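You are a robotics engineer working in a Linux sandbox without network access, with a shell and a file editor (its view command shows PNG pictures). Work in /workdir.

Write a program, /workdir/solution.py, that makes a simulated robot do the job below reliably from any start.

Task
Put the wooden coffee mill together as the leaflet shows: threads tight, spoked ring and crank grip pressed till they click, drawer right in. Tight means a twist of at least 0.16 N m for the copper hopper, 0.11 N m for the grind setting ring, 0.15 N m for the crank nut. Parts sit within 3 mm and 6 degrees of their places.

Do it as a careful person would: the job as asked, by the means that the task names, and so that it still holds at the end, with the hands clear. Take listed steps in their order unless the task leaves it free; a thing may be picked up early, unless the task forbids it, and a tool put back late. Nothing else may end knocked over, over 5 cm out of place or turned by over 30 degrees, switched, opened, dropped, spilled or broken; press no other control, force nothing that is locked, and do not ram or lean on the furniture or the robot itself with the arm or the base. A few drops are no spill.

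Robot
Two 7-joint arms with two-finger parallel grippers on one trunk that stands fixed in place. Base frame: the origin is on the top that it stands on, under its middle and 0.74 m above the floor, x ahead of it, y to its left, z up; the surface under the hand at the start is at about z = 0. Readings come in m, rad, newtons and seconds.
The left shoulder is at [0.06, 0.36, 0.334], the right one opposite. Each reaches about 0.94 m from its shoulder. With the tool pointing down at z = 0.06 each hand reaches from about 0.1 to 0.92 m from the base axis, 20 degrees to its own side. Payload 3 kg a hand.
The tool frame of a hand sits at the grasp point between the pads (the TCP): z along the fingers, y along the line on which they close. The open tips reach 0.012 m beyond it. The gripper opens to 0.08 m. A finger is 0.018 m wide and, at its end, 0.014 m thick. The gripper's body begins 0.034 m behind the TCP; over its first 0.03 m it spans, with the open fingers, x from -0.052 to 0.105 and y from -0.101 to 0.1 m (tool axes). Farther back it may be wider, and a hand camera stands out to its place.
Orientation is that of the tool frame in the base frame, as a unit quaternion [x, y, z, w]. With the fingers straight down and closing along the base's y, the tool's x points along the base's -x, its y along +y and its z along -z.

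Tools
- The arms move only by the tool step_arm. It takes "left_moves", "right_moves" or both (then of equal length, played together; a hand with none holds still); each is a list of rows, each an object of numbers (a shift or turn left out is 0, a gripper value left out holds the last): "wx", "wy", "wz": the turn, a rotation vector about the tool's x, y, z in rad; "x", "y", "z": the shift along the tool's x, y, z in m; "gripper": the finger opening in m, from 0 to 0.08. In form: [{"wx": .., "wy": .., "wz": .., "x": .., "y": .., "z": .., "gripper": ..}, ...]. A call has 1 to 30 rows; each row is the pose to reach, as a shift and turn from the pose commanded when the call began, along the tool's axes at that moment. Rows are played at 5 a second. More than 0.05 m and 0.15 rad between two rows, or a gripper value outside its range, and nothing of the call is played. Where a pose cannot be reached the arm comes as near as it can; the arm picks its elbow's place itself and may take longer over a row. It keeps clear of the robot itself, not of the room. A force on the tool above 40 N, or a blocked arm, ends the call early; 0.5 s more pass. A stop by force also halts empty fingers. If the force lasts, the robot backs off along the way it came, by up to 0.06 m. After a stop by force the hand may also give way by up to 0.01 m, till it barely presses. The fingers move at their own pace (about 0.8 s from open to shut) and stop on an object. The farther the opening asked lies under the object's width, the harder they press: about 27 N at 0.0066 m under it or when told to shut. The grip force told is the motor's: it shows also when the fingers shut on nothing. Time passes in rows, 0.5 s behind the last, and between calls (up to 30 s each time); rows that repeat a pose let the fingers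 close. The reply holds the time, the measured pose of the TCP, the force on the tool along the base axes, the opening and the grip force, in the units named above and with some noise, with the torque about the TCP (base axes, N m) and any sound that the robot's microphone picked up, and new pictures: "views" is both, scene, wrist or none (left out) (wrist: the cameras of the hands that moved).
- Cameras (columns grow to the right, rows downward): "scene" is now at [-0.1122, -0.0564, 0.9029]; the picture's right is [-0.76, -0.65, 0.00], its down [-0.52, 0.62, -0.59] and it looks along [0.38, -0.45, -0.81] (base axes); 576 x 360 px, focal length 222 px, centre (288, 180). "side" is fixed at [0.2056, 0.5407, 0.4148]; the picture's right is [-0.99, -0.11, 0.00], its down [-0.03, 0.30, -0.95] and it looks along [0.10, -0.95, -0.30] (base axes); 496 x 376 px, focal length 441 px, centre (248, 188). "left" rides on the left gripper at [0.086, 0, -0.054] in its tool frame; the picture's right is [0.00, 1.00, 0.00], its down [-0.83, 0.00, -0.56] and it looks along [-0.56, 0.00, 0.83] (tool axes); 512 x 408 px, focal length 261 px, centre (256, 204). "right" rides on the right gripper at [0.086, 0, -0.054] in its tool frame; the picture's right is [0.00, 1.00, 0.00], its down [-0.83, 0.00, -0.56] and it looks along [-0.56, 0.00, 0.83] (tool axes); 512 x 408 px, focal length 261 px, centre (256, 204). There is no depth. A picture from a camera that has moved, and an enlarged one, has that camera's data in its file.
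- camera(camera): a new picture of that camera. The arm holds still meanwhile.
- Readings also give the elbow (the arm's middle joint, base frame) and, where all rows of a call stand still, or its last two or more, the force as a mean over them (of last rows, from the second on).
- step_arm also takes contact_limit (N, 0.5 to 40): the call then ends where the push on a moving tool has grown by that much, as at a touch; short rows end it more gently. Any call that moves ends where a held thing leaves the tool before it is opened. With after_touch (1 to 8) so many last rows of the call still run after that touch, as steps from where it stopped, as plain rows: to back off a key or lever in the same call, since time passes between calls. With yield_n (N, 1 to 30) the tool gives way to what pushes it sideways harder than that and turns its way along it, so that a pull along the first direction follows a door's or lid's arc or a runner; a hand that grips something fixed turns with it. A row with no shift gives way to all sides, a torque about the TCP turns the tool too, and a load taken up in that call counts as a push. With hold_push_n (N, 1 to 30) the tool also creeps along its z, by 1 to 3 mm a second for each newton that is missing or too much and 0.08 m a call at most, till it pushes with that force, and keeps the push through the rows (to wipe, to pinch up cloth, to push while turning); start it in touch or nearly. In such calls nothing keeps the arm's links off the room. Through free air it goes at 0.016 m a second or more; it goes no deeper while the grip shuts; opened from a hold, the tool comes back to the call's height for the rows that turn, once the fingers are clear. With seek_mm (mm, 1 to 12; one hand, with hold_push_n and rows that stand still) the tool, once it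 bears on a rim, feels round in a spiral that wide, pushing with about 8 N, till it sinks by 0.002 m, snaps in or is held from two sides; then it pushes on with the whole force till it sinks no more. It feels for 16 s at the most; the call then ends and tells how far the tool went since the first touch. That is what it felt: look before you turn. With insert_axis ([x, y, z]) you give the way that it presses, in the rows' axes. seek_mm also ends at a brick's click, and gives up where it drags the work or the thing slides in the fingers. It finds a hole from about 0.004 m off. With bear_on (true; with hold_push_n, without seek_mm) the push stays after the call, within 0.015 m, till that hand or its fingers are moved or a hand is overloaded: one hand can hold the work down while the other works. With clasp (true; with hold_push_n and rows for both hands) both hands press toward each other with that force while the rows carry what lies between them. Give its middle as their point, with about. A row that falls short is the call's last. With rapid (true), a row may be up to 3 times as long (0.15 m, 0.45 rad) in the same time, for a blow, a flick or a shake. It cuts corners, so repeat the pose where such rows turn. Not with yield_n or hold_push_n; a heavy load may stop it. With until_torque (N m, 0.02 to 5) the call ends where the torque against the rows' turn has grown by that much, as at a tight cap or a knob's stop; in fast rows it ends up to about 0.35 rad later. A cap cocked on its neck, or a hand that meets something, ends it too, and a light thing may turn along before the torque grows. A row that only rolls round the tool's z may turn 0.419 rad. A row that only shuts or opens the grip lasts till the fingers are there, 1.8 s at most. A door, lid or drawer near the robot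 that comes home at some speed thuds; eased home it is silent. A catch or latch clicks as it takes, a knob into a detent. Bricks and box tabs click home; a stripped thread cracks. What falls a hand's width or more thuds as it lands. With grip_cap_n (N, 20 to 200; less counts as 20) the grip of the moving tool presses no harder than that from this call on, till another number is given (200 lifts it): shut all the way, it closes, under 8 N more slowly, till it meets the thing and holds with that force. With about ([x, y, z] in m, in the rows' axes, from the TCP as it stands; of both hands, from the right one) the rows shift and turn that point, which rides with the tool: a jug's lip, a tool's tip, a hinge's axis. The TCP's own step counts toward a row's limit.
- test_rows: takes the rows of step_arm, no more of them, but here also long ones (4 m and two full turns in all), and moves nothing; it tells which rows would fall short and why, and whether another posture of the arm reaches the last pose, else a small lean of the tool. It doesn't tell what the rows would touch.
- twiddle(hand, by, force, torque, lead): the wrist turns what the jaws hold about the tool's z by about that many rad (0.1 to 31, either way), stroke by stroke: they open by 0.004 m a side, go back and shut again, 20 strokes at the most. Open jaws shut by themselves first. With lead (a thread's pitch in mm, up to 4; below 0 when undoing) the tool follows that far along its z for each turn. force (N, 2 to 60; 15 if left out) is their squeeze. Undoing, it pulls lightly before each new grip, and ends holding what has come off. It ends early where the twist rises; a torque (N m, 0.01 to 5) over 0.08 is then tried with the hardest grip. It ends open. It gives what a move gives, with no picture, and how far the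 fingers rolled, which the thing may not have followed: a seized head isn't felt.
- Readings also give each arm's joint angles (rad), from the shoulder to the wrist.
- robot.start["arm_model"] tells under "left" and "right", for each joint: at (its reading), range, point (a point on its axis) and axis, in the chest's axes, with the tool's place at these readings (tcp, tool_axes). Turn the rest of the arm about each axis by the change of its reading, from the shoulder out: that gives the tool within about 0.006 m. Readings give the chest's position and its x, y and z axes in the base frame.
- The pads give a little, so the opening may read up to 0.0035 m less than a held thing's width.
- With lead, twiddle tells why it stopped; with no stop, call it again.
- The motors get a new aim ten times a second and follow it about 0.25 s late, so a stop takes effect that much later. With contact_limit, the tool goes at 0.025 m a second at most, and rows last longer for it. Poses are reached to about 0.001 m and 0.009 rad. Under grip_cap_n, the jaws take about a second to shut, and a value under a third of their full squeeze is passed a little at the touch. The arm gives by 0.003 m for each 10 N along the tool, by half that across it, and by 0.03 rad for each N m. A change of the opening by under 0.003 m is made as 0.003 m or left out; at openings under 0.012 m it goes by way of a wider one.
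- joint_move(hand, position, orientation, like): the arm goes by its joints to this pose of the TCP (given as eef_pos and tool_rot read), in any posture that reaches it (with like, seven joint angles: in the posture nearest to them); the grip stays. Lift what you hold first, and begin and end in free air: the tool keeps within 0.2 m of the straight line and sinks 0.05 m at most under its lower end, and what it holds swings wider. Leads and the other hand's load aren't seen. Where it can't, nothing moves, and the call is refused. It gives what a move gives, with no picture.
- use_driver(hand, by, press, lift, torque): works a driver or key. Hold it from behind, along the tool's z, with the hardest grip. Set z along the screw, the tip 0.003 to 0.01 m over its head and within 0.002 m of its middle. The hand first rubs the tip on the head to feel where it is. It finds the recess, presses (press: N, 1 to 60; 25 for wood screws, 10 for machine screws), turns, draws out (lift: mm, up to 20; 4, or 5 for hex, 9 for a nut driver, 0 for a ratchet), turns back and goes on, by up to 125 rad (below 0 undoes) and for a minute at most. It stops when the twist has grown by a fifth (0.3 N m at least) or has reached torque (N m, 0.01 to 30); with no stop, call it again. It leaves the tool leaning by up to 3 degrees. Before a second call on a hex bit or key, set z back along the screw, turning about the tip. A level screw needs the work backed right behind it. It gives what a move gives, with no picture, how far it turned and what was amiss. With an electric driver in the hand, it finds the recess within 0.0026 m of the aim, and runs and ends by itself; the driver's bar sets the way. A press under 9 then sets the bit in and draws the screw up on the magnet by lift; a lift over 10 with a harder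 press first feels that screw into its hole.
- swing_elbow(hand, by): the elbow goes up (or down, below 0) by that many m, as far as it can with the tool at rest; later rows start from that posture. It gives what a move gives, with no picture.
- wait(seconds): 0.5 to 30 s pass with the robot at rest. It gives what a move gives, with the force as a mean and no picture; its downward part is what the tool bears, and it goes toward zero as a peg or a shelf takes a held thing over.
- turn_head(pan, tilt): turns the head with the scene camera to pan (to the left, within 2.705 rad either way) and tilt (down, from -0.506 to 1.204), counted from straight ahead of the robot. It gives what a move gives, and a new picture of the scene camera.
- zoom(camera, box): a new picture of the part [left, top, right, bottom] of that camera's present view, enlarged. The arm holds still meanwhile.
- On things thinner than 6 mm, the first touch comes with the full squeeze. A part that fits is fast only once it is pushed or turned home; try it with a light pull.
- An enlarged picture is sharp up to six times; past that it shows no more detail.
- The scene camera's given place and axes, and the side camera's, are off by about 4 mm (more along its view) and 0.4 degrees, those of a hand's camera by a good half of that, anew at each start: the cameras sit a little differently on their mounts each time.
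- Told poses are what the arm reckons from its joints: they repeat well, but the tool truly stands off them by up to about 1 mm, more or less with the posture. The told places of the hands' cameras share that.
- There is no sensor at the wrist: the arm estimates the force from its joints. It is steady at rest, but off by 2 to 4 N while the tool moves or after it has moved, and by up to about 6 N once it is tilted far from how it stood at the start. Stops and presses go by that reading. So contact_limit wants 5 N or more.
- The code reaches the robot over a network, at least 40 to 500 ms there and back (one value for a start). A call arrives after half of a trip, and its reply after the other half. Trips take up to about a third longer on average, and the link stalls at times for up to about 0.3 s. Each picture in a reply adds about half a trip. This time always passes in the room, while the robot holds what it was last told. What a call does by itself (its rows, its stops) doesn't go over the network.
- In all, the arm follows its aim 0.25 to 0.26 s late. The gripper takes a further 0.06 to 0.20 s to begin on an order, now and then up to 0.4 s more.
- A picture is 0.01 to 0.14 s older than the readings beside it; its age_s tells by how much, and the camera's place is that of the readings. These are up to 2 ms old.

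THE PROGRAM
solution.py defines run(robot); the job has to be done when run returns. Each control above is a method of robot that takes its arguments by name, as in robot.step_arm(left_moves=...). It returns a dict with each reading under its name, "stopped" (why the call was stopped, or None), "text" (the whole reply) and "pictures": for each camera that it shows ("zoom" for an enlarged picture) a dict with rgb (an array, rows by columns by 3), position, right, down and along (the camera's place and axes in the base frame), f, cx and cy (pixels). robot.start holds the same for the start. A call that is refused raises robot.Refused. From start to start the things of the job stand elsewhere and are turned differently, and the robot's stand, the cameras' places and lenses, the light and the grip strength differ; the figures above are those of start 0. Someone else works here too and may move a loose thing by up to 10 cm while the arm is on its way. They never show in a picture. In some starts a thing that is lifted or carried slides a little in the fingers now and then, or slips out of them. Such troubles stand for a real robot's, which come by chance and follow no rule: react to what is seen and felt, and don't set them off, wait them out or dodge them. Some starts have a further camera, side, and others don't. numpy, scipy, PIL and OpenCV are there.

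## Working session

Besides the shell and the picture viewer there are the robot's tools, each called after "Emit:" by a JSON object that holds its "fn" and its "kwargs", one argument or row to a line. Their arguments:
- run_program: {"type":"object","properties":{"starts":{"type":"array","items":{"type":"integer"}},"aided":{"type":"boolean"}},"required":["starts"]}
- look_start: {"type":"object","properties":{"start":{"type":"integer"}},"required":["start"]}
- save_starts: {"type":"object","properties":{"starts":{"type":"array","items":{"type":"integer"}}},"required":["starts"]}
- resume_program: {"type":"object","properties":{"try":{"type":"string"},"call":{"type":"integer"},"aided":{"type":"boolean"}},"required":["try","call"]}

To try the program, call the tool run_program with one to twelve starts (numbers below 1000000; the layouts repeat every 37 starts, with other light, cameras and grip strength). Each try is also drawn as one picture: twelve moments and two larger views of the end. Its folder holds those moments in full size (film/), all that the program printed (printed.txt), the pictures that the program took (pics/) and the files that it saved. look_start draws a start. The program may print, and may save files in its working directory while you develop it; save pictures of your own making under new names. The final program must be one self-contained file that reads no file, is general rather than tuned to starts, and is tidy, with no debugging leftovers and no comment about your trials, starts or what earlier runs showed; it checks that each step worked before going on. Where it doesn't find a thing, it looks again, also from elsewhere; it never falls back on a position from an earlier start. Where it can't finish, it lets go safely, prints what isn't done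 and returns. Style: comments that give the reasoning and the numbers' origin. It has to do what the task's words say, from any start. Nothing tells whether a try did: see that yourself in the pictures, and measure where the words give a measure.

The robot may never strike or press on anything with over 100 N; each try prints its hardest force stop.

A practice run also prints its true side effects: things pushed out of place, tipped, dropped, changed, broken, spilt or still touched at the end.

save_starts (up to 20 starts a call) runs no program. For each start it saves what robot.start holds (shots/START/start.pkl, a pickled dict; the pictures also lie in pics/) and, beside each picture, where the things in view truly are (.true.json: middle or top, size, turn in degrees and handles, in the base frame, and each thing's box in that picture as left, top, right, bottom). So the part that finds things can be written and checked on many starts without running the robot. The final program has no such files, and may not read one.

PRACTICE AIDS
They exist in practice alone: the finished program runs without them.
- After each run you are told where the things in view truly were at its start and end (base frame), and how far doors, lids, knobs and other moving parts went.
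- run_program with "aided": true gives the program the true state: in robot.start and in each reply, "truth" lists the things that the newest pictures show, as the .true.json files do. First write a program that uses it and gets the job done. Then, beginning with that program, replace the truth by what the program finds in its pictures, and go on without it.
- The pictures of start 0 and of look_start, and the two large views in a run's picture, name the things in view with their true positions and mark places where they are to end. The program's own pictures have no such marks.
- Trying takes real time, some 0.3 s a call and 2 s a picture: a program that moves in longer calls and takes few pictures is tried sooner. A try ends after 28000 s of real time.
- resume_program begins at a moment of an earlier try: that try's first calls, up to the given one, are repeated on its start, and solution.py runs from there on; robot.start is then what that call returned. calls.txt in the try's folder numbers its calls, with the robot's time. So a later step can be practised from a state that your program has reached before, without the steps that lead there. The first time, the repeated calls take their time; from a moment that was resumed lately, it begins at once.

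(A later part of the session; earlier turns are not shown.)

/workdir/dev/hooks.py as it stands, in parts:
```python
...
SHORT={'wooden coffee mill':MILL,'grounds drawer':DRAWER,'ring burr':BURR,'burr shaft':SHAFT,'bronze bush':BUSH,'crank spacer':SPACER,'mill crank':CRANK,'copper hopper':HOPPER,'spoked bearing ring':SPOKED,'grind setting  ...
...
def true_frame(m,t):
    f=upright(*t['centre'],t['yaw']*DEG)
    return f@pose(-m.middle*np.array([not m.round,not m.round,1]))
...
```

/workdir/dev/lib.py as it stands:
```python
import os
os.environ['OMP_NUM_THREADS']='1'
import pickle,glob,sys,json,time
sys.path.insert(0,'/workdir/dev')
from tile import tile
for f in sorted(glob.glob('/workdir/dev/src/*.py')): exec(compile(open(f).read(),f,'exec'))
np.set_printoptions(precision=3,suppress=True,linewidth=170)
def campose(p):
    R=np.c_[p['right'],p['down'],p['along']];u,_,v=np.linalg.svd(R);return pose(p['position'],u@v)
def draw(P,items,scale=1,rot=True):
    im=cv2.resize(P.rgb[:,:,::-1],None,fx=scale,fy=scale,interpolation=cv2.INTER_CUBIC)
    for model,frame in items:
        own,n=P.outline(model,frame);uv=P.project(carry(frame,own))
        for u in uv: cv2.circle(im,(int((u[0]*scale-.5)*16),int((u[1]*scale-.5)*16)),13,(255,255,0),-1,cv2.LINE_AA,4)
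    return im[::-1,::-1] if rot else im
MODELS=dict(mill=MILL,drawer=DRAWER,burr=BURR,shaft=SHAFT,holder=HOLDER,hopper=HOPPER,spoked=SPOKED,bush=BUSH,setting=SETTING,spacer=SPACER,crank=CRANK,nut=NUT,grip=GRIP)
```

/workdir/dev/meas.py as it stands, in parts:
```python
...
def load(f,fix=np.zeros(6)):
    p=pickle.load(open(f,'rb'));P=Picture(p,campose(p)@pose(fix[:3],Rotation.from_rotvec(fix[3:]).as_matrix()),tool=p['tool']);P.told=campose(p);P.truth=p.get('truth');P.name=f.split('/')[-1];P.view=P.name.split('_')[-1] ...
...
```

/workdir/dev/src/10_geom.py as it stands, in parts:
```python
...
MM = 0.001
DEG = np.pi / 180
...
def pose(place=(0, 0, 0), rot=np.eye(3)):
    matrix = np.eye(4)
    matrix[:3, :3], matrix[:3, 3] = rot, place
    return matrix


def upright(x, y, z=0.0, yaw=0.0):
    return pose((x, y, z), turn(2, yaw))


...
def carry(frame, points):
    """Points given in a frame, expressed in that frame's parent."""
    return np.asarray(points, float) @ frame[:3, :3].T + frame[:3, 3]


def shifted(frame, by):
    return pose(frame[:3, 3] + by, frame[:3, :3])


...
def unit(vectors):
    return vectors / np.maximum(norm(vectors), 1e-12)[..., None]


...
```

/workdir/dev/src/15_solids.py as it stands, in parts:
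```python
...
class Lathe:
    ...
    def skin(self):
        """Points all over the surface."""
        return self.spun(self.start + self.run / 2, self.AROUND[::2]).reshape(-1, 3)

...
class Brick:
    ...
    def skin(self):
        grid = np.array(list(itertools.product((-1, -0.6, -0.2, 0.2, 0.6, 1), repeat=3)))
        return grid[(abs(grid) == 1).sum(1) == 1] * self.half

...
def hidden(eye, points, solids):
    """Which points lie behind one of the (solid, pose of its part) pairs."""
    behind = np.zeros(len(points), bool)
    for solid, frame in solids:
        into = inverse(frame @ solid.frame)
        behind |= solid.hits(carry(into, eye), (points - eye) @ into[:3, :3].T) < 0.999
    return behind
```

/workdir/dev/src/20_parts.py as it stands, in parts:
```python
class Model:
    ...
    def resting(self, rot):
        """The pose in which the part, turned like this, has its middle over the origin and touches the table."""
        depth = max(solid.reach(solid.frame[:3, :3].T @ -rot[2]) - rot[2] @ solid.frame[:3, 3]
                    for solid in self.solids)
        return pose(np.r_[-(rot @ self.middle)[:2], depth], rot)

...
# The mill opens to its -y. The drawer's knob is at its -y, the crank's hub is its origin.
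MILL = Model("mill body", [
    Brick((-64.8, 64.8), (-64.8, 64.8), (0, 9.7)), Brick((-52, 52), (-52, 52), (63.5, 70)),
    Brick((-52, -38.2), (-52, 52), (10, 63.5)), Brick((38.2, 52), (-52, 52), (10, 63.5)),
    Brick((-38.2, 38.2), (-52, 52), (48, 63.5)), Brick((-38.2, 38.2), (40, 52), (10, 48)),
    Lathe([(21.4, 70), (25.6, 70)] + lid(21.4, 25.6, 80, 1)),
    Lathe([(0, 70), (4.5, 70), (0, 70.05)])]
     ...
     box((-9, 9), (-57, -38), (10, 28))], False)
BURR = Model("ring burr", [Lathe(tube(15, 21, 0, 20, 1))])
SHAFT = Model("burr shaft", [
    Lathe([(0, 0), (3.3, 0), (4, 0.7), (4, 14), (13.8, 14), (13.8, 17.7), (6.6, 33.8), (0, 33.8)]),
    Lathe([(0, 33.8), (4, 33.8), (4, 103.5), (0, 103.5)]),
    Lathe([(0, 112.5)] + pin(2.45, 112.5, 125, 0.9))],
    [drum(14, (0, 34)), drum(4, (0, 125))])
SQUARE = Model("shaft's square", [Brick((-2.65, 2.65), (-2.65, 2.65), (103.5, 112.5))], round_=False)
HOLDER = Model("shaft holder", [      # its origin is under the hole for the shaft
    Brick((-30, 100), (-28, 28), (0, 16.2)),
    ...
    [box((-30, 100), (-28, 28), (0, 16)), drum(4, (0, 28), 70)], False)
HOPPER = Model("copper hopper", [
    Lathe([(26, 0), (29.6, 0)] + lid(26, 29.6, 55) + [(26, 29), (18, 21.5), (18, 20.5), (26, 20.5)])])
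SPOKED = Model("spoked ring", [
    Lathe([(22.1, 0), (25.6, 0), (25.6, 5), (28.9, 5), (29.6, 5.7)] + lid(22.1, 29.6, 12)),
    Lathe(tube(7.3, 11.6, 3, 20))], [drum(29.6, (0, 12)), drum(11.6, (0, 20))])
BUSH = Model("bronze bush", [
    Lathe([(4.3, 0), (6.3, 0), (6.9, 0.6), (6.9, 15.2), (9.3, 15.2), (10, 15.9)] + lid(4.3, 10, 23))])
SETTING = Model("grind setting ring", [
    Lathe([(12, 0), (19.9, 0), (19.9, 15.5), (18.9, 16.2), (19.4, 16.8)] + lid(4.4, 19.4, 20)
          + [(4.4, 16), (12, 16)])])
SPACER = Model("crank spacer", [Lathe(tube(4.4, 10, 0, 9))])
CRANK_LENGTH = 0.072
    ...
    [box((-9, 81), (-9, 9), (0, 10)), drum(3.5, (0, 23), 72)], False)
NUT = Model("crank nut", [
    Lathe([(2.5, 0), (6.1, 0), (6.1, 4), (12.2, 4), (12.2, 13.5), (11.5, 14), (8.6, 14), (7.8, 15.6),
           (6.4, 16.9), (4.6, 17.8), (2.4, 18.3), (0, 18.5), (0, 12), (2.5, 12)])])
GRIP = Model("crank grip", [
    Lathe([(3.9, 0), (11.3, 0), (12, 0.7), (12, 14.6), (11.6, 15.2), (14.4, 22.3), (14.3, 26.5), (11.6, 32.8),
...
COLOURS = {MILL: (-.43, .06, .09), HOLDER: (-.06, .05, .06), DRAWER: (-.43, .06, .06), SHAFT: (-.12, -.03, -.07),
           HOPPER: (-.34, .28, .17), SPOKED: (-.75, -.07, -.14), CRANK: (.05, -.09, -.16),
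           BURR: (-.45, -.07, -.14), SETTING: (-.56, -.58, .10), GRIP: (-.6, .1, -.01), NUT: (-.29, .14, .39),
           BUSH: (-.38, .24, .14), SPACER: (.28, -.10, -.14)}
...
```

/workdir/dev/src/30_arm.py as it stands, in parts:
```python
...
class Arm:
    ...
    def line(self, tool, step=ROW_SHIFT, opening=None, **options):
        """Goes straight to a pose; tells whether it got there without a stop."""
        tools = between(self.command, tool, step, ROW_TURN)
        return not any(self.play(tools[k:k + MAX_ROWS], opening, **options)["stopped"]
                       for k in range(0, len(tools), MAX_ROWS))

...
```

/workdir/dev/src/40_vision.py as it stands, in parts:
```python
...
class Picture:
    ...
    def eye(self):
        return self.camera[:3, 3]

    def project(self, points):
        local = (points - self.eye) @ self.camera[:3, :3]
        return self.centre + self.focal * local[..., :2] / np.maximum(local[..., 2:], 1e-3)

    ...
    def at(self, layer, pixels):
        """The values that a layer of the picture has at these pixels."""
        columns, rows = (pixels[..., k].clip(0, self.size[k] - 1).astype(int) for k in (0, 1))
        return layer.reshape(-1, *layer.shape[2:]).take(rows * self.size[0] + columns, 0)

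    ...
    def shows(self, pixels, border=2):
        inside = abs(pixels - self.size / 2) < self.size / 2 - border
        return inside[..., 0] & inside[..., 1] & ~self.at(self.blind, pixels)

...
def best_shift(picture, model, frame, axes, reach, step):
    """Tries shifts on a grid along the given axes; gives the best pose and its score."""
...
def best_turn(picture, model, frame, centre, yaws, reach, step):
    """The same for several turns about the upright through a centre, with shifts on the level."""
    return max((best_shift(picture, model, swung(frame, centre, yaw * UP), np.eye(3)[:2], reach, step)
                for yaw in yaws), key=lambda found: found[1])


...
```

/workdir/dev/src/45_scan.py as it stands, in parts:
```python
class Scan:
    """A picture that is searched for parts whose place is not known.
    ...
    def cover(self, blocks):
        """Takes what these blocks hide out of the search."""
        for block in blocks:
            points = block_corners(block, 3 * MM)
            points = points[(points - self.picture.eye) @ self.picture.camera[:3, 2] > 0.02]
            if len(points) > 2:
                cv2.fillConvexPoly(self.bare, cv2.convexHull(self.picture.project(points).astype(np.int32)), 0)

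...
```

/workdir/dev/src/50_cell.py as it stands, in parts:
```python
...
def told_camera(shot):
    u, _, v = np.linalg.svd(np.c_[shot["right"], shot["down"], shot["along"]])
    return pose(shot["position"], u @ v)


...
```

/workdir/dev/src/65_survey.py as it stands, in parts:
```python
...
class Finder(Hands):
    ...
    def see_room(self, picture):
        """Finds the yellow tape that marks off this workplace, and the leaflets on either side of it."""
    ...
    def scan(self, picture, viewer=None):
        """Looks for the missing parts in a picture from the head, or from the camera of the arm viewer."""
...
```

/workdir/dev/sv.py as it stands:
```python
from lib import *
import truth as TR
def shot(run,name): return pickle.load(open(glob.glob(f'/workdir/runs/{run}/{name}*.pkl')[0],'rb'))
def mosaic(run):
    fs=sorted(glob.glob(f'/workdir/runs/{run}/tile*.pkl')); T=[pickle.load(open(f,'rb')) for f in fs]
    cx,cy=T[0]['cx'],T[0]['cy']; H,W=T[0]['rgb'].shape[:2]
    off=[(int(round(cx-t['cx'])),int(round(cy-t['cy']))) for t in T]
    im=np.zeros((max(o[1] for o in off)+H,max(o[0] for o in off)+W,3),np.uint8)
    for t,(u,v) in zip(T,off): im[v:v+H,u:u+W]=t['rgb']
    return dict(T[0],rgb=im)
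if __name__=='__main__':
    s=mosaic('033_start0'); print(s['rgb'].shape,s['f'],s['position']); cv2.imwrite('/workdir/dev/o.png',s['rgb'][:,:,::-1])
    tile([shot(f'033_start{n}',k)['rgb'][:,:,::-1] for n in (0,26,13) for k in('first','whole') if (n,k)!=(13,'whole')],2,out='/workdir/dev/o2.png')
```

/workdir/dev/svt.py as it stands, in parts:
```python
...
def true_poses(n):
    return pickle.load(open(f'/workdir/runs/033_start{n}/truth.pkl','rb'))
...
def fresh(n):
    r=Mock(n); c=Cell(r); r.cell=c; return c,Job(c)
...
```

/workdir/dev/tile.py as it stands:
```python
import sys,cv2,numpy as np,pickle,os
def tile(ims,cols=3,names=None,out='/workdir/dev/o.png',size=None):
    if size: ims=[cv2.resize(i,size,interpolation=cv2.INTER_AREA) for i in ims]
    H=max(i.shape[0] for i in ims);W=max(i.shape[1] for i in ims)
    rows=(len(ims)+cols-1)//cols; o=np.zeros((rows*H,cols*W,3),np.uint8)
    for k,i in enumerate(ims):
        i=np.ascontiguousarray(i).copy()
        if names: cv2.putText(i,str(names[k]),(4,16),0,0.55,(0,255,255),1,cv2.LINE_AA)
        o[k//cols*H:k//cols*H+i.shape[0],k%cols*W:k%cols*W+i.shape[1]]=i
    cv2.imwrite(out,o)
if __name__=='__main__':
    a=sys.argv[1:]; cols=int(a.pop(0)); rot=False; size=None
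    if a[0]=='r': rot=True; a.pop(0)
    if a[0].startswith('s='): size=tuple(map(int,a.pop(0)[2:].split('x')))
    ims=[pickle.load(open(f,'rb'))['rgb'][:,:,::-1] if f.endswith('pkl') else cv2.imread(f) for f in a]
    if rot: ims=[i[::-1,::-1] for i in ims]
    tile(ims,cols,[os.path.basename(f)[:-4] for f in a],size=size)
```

View /workdir/dev/o.png

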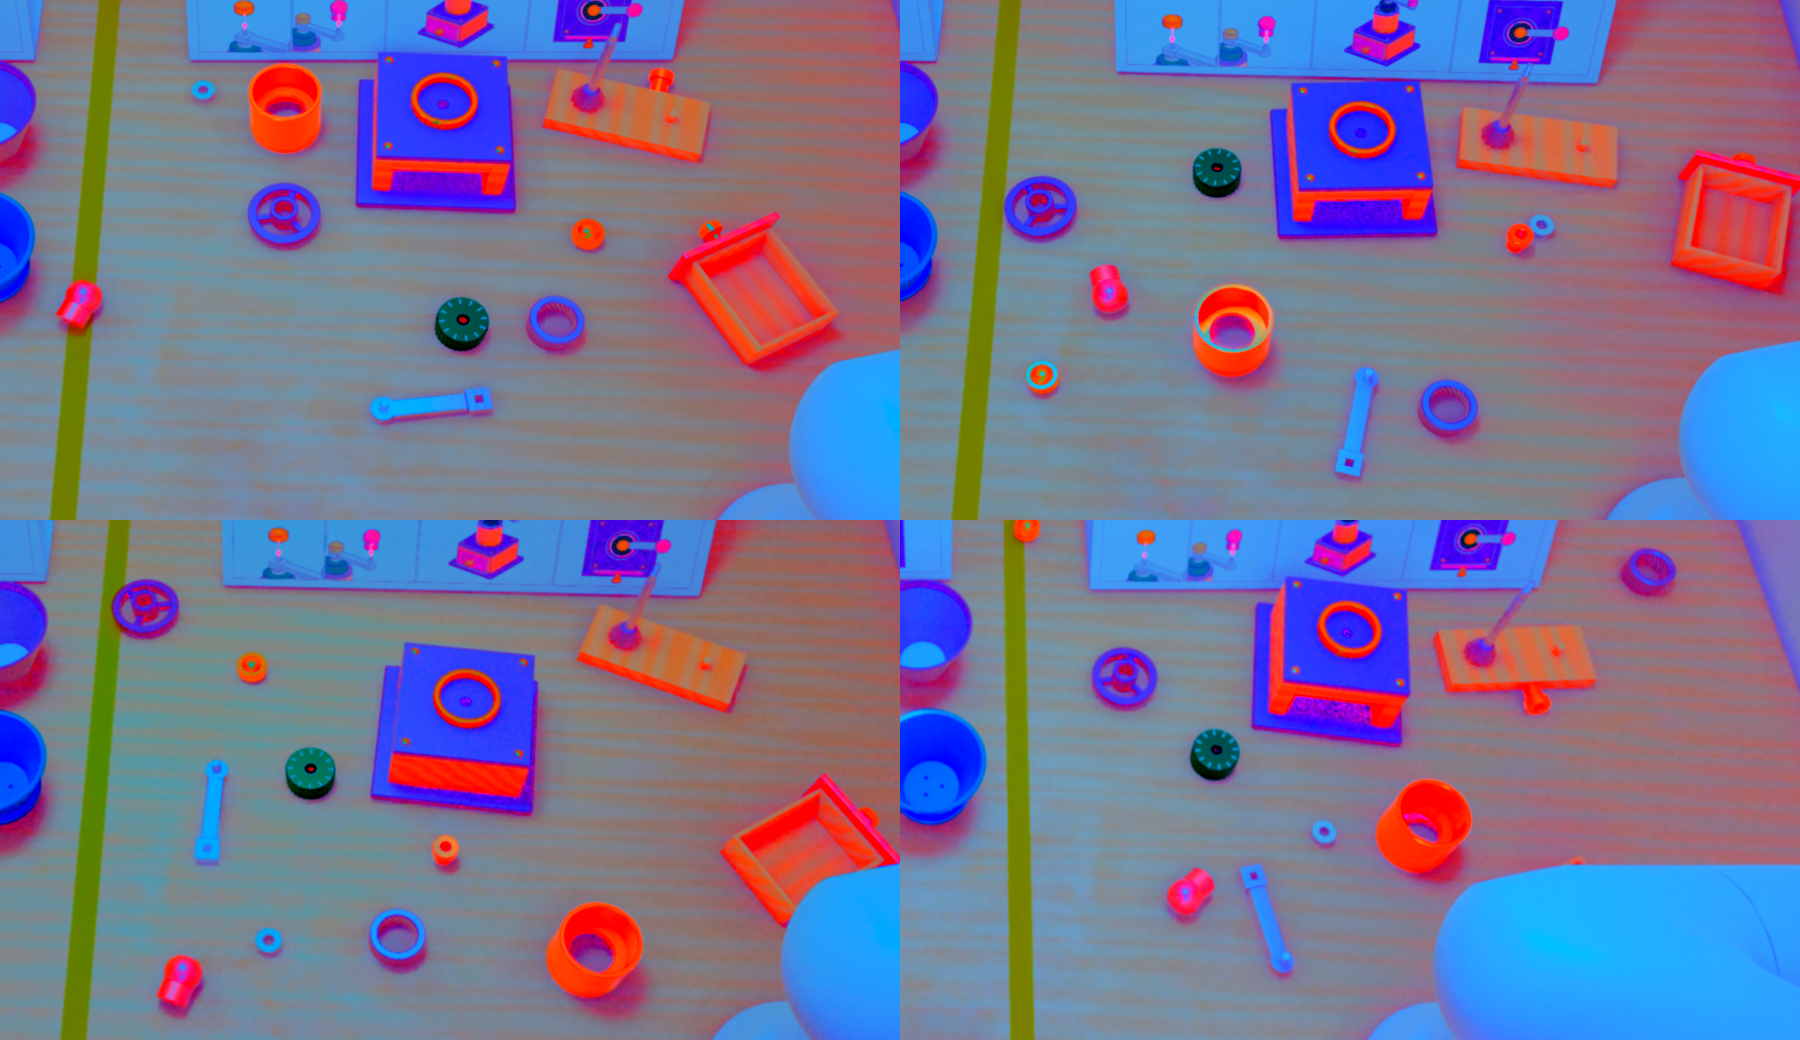

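```bash
cd /workdir/dev; cat > col.py <<'EOF'
from svt import *
from lib import fit as FIT
data={}; poses={}
def lab(rgb):
    L=np.log(cv2.GaussianBlur(rgb.astype(np.float32),(0,0),1.0)+4); return np.dstack([L.mean(2),L[...,0]-L[...,1],L[...,1]-L[...,2]])
for n in (0,1,16,20,22,23,24,26,36):
    run=f'033_start{n}'; T=true_poses(n); TT={SHORT.get(k):t for k,t in T.items() if SHORT.get(k) not in(None,'leaflet')}
    c,j=fresh(n); w=shot(run,'whole'); c.reply=dict(c.reply,**w['reply']); j.see_room(Picture(w,told_camera(w)))
    names=['mosaic']+sorted(glob.glob(f'/workdir/runs/{run}/hand*.pkl'))
    Scan.find=lambda *a:(None,0)
    for name in names:
        s=mosaic(run) if name=='mosaic' else pickle.load(open(name,'rb'))
        viewer=None
        if name!='mosaic': c.reply=dict(c.reply,**s['reply']); viewer=c.left if 'left' in name else c.right
        for t in c.things.values(): t.frame=None
        P=Picture(s,told_camera(s)); sc=j.scan(P,viewer)
        if sc.bare.mean()<.05: continue
        C=lab(s['rgb']); C-=np.median(C[sc.bare>0][::7],0); fr={}; shift=np.zeros(3)
        for m in COLOURS:
            if m not in TT: continue
            t=TT[m]; f=true_frame(m,t); f[2,3]=f[2,3] if m is SHAFT else 0; f=shifted(f,shift); sh=0
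            if t['tilt']>30:
                o=[]
                for sg in(90,-90):
                    g=shifted(upright(*t['centre'][:2],0,(t['yaw']+sg)*DEG)@m.resting(m.on_side),shift); g=shifted(g,np.r_[np.array(t['centre'][:2])+shift[:2]-carry(g,m.middle)[:2],0])
                    g,_=best_turn(P,m,g,carry(g,m.middle),np.arange(-10,11,5)*DEG,.004,.0008); o.append(FIT(P,m,g,pose(carry(g,m.middle)),[2*MM,2*MM,0,0,0,.1]))
                f,sh=max(o,key=lambda a:a[1])
            else:
                g,_=best_shift(P,m,f,np.eye(3)[:2],.012 if not fr or m is MILL else .005,.001); g,sh=FIT(P,m,g,pose(carry(g,m.middle)),[3*MM,3*MM,0,0,0,0 if m.round else .03])
                if sh>.7:
                    if m is MILL: shift=(g-f)[:3,3]
                    f=g
            fr[m]=(f,sh)
        poses[n,os.path.basename(name)]={m.name:v for m,v in fr.items()}
        for m,(f,sh) in fr.items():
            sc.cover([(f@b,h,r) for b,h,r in m.bulk])
            if sh<.72: continue
            for k,so in enumerate(m.solids):
                pts=carry(f@so.frame,so.skin()); u=P.project(pts); ok=P.shows(u)&~hidden(P.eye,pts+unit(P.eye-pts)*.0003,[(s2,f2) for m2,(f2,_) in fr.items() for s2 in m2.solids])
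                if ok.sum()>3: data.setdefault((m.name,k),[]).append(P.at(C,u[ok]))
        g=np.stack(np.meshgrid(np.arange(0,.7,.004),np.arange(c.wall,c.tape+.1,.004),[0]),-1).reshape(-1,3); u=P.project(g); ok=P.shows(u)&(P.at(sc.bare,u)>0); d=abs(g[:,1]-c.tape)
        data.setdefault(('table',0),[]).append(P.at(C,u[ok&(d>.025)])[::5]); 
        if name=='mosaic': data.setdefault(('tape',0),[]).append(P.at(C,u[ok&(d<.004)]))
pickle.dump((data,poses),open('/tmp/col.pkl','wb'))
EOF
time python3 col.py; cat > t.py <<'EOF'
from lib import *
data,poses=pickle.load(open('/tmp/col.pkl','rb'))
G={'table':[('table',0)],'tape':[('tape',0)],'mill plates':[('mill body',0),('mill body',1)],'walnut':[('mill body',k) for k in(2,3,4,5)],'holder':[('shaft holder',0)],'drawer':[('drawer',k) for k in range(5)],'drawer front':[('drawer',5)],'shaft':[('burr shaft',k) for k in range(3)],'crank':[('crank',k) for k in range(6)]}
for n in('ring burr','copper hopper','spoked ring','bronze bush','grind setting ring','crank spacer','crank nut','crank grip'): G[n]=[(n,0),(n,1)]
ims=[]
for n,ks in G.items():
    v=np.vstack([a for k in ks for a in data.get(k,[])]); q=np.percentile(v,[16,50,84],axis=0); print('%-19s'%n,len(v),q[1].round(2),((q[2]-q[0])/2).round(2))
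    im=np.zeros((300,300,3),np.uint8); v=v[np.random.permutation(len(v))[:5000]]
    cv2.line(im,(150,0),(150,300),(70,70,70)); cv2.line(im,(0,200),(300,200),(70,70,70))
    for b,x,y in v: cv2.circle(im,(int(150+x*140),int(200-y*180)),0,[int(t) for t in(np.clip(128-b*110,0,255),200-abs(b)*80,np.clip(200+b*130,0,255))],-1)
    cv2.putText(im,n,(4,16),0,.55,(255,255,255),1); ims.append(im)
tile(ims,6,out='/workdir/dev/o.png')
EOF
python3 t.py
```

```text
table               60006 [0.05 0.   0.  ] [0.22 0.03 0.04]
tape                2900 [-0.01 -0.02  0.64] [0.05 0.01 0.03]
mill plates         1767 [-0.86 -0.01 -0.08] [0.4  0.07 0.11]
walnut              1533 [-0.65  0.2   0.23] [0.21 0.09 0.18]
holder              845 [-0.51  0.12  0.15] [0.34 0.05 0.08]
drawer              2906 [-0.57  0.12  0.14] [0.43 0.06 0.1 ]
drawer front        686 [-0.94  0.16  0.07] [0.39 0.08 0.15]
shaft               1983 [-0.24 -0.02 -0.09] [0.42 0.08 0.13]
crank               4954 [ 0.02 -0.08 -0.19] [0.38 0.08 0.12]
ring burr           1637 [-0.6  -0.06 -0.15] [0.41 0.07 0.13]
copper hopper       1979 [-0.57  0.4   0.31] [0.47 0.22 0.25]
spoked ring         2821 [-1.08 -0.04 -0.13] [0.36 0.05 0.13]
bronze bush         1821 [-0.67  0.37  0.3 ] [0.4  0.16 0.19]
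grind setting ring  2475 [-0.76 -0.9   0.14] [0.43 0.37 0.11]
crank spacer        1762 [ 0.2  -0.09 -0.16] [0.38 0.05 0.07]
crank nut           2761 [-0.41  0.15  0.55] [0.39 0.1  0.28]
crank grip          1828 [-0.84  0.16  0.07] [0.33 0.11 0.09]
real	1m23.584s
user	1m3.945s
sys	0m19.543s
```

View /workdir/dev/o.png

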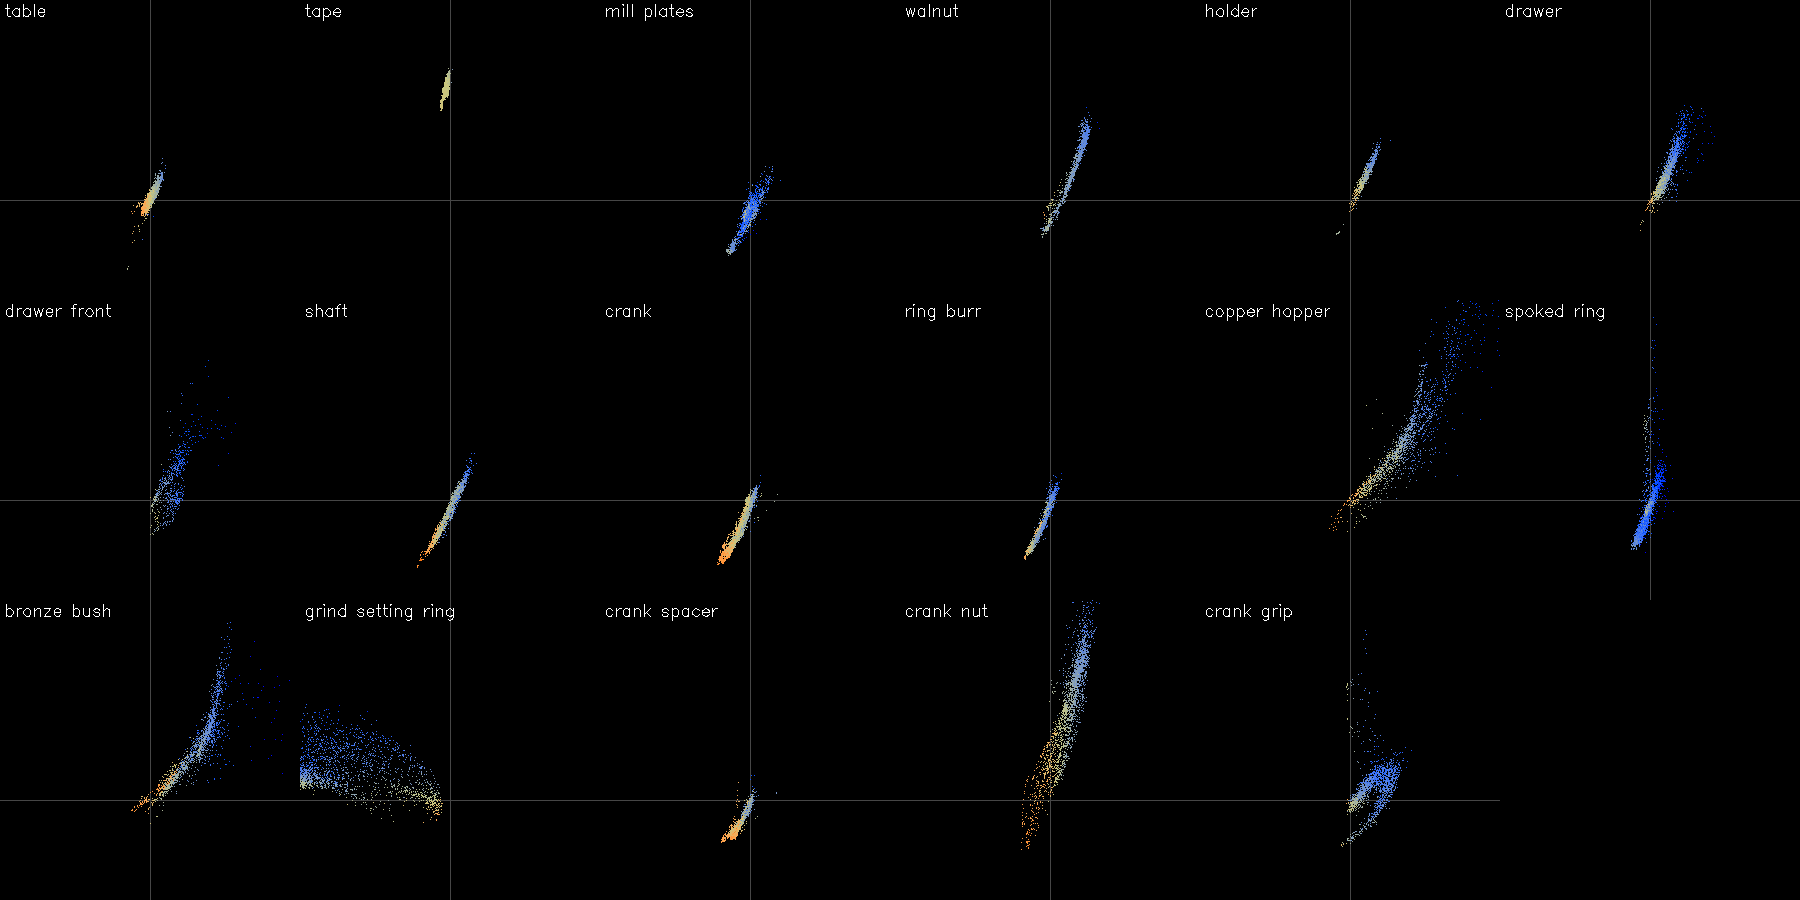

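```bash
cd /workdir; wc -l dev/src/*.py
```

```text
   153 dev/src/10_geom.py
   124 dev/src/15_solids.py
   157 dev/src/20_parts.py
   376 dev/src/30_arm.py
   192 dev/src/40_vision.py
   105 dev/src/45_scan.py
   142 dev/src/50_cell.py
   202 dev/src/55_planning.py
   193 dev/src/60_handling.py
   199 dev/src/65_survey.py
   445 dev/src/70_job.py
  2288 total
```

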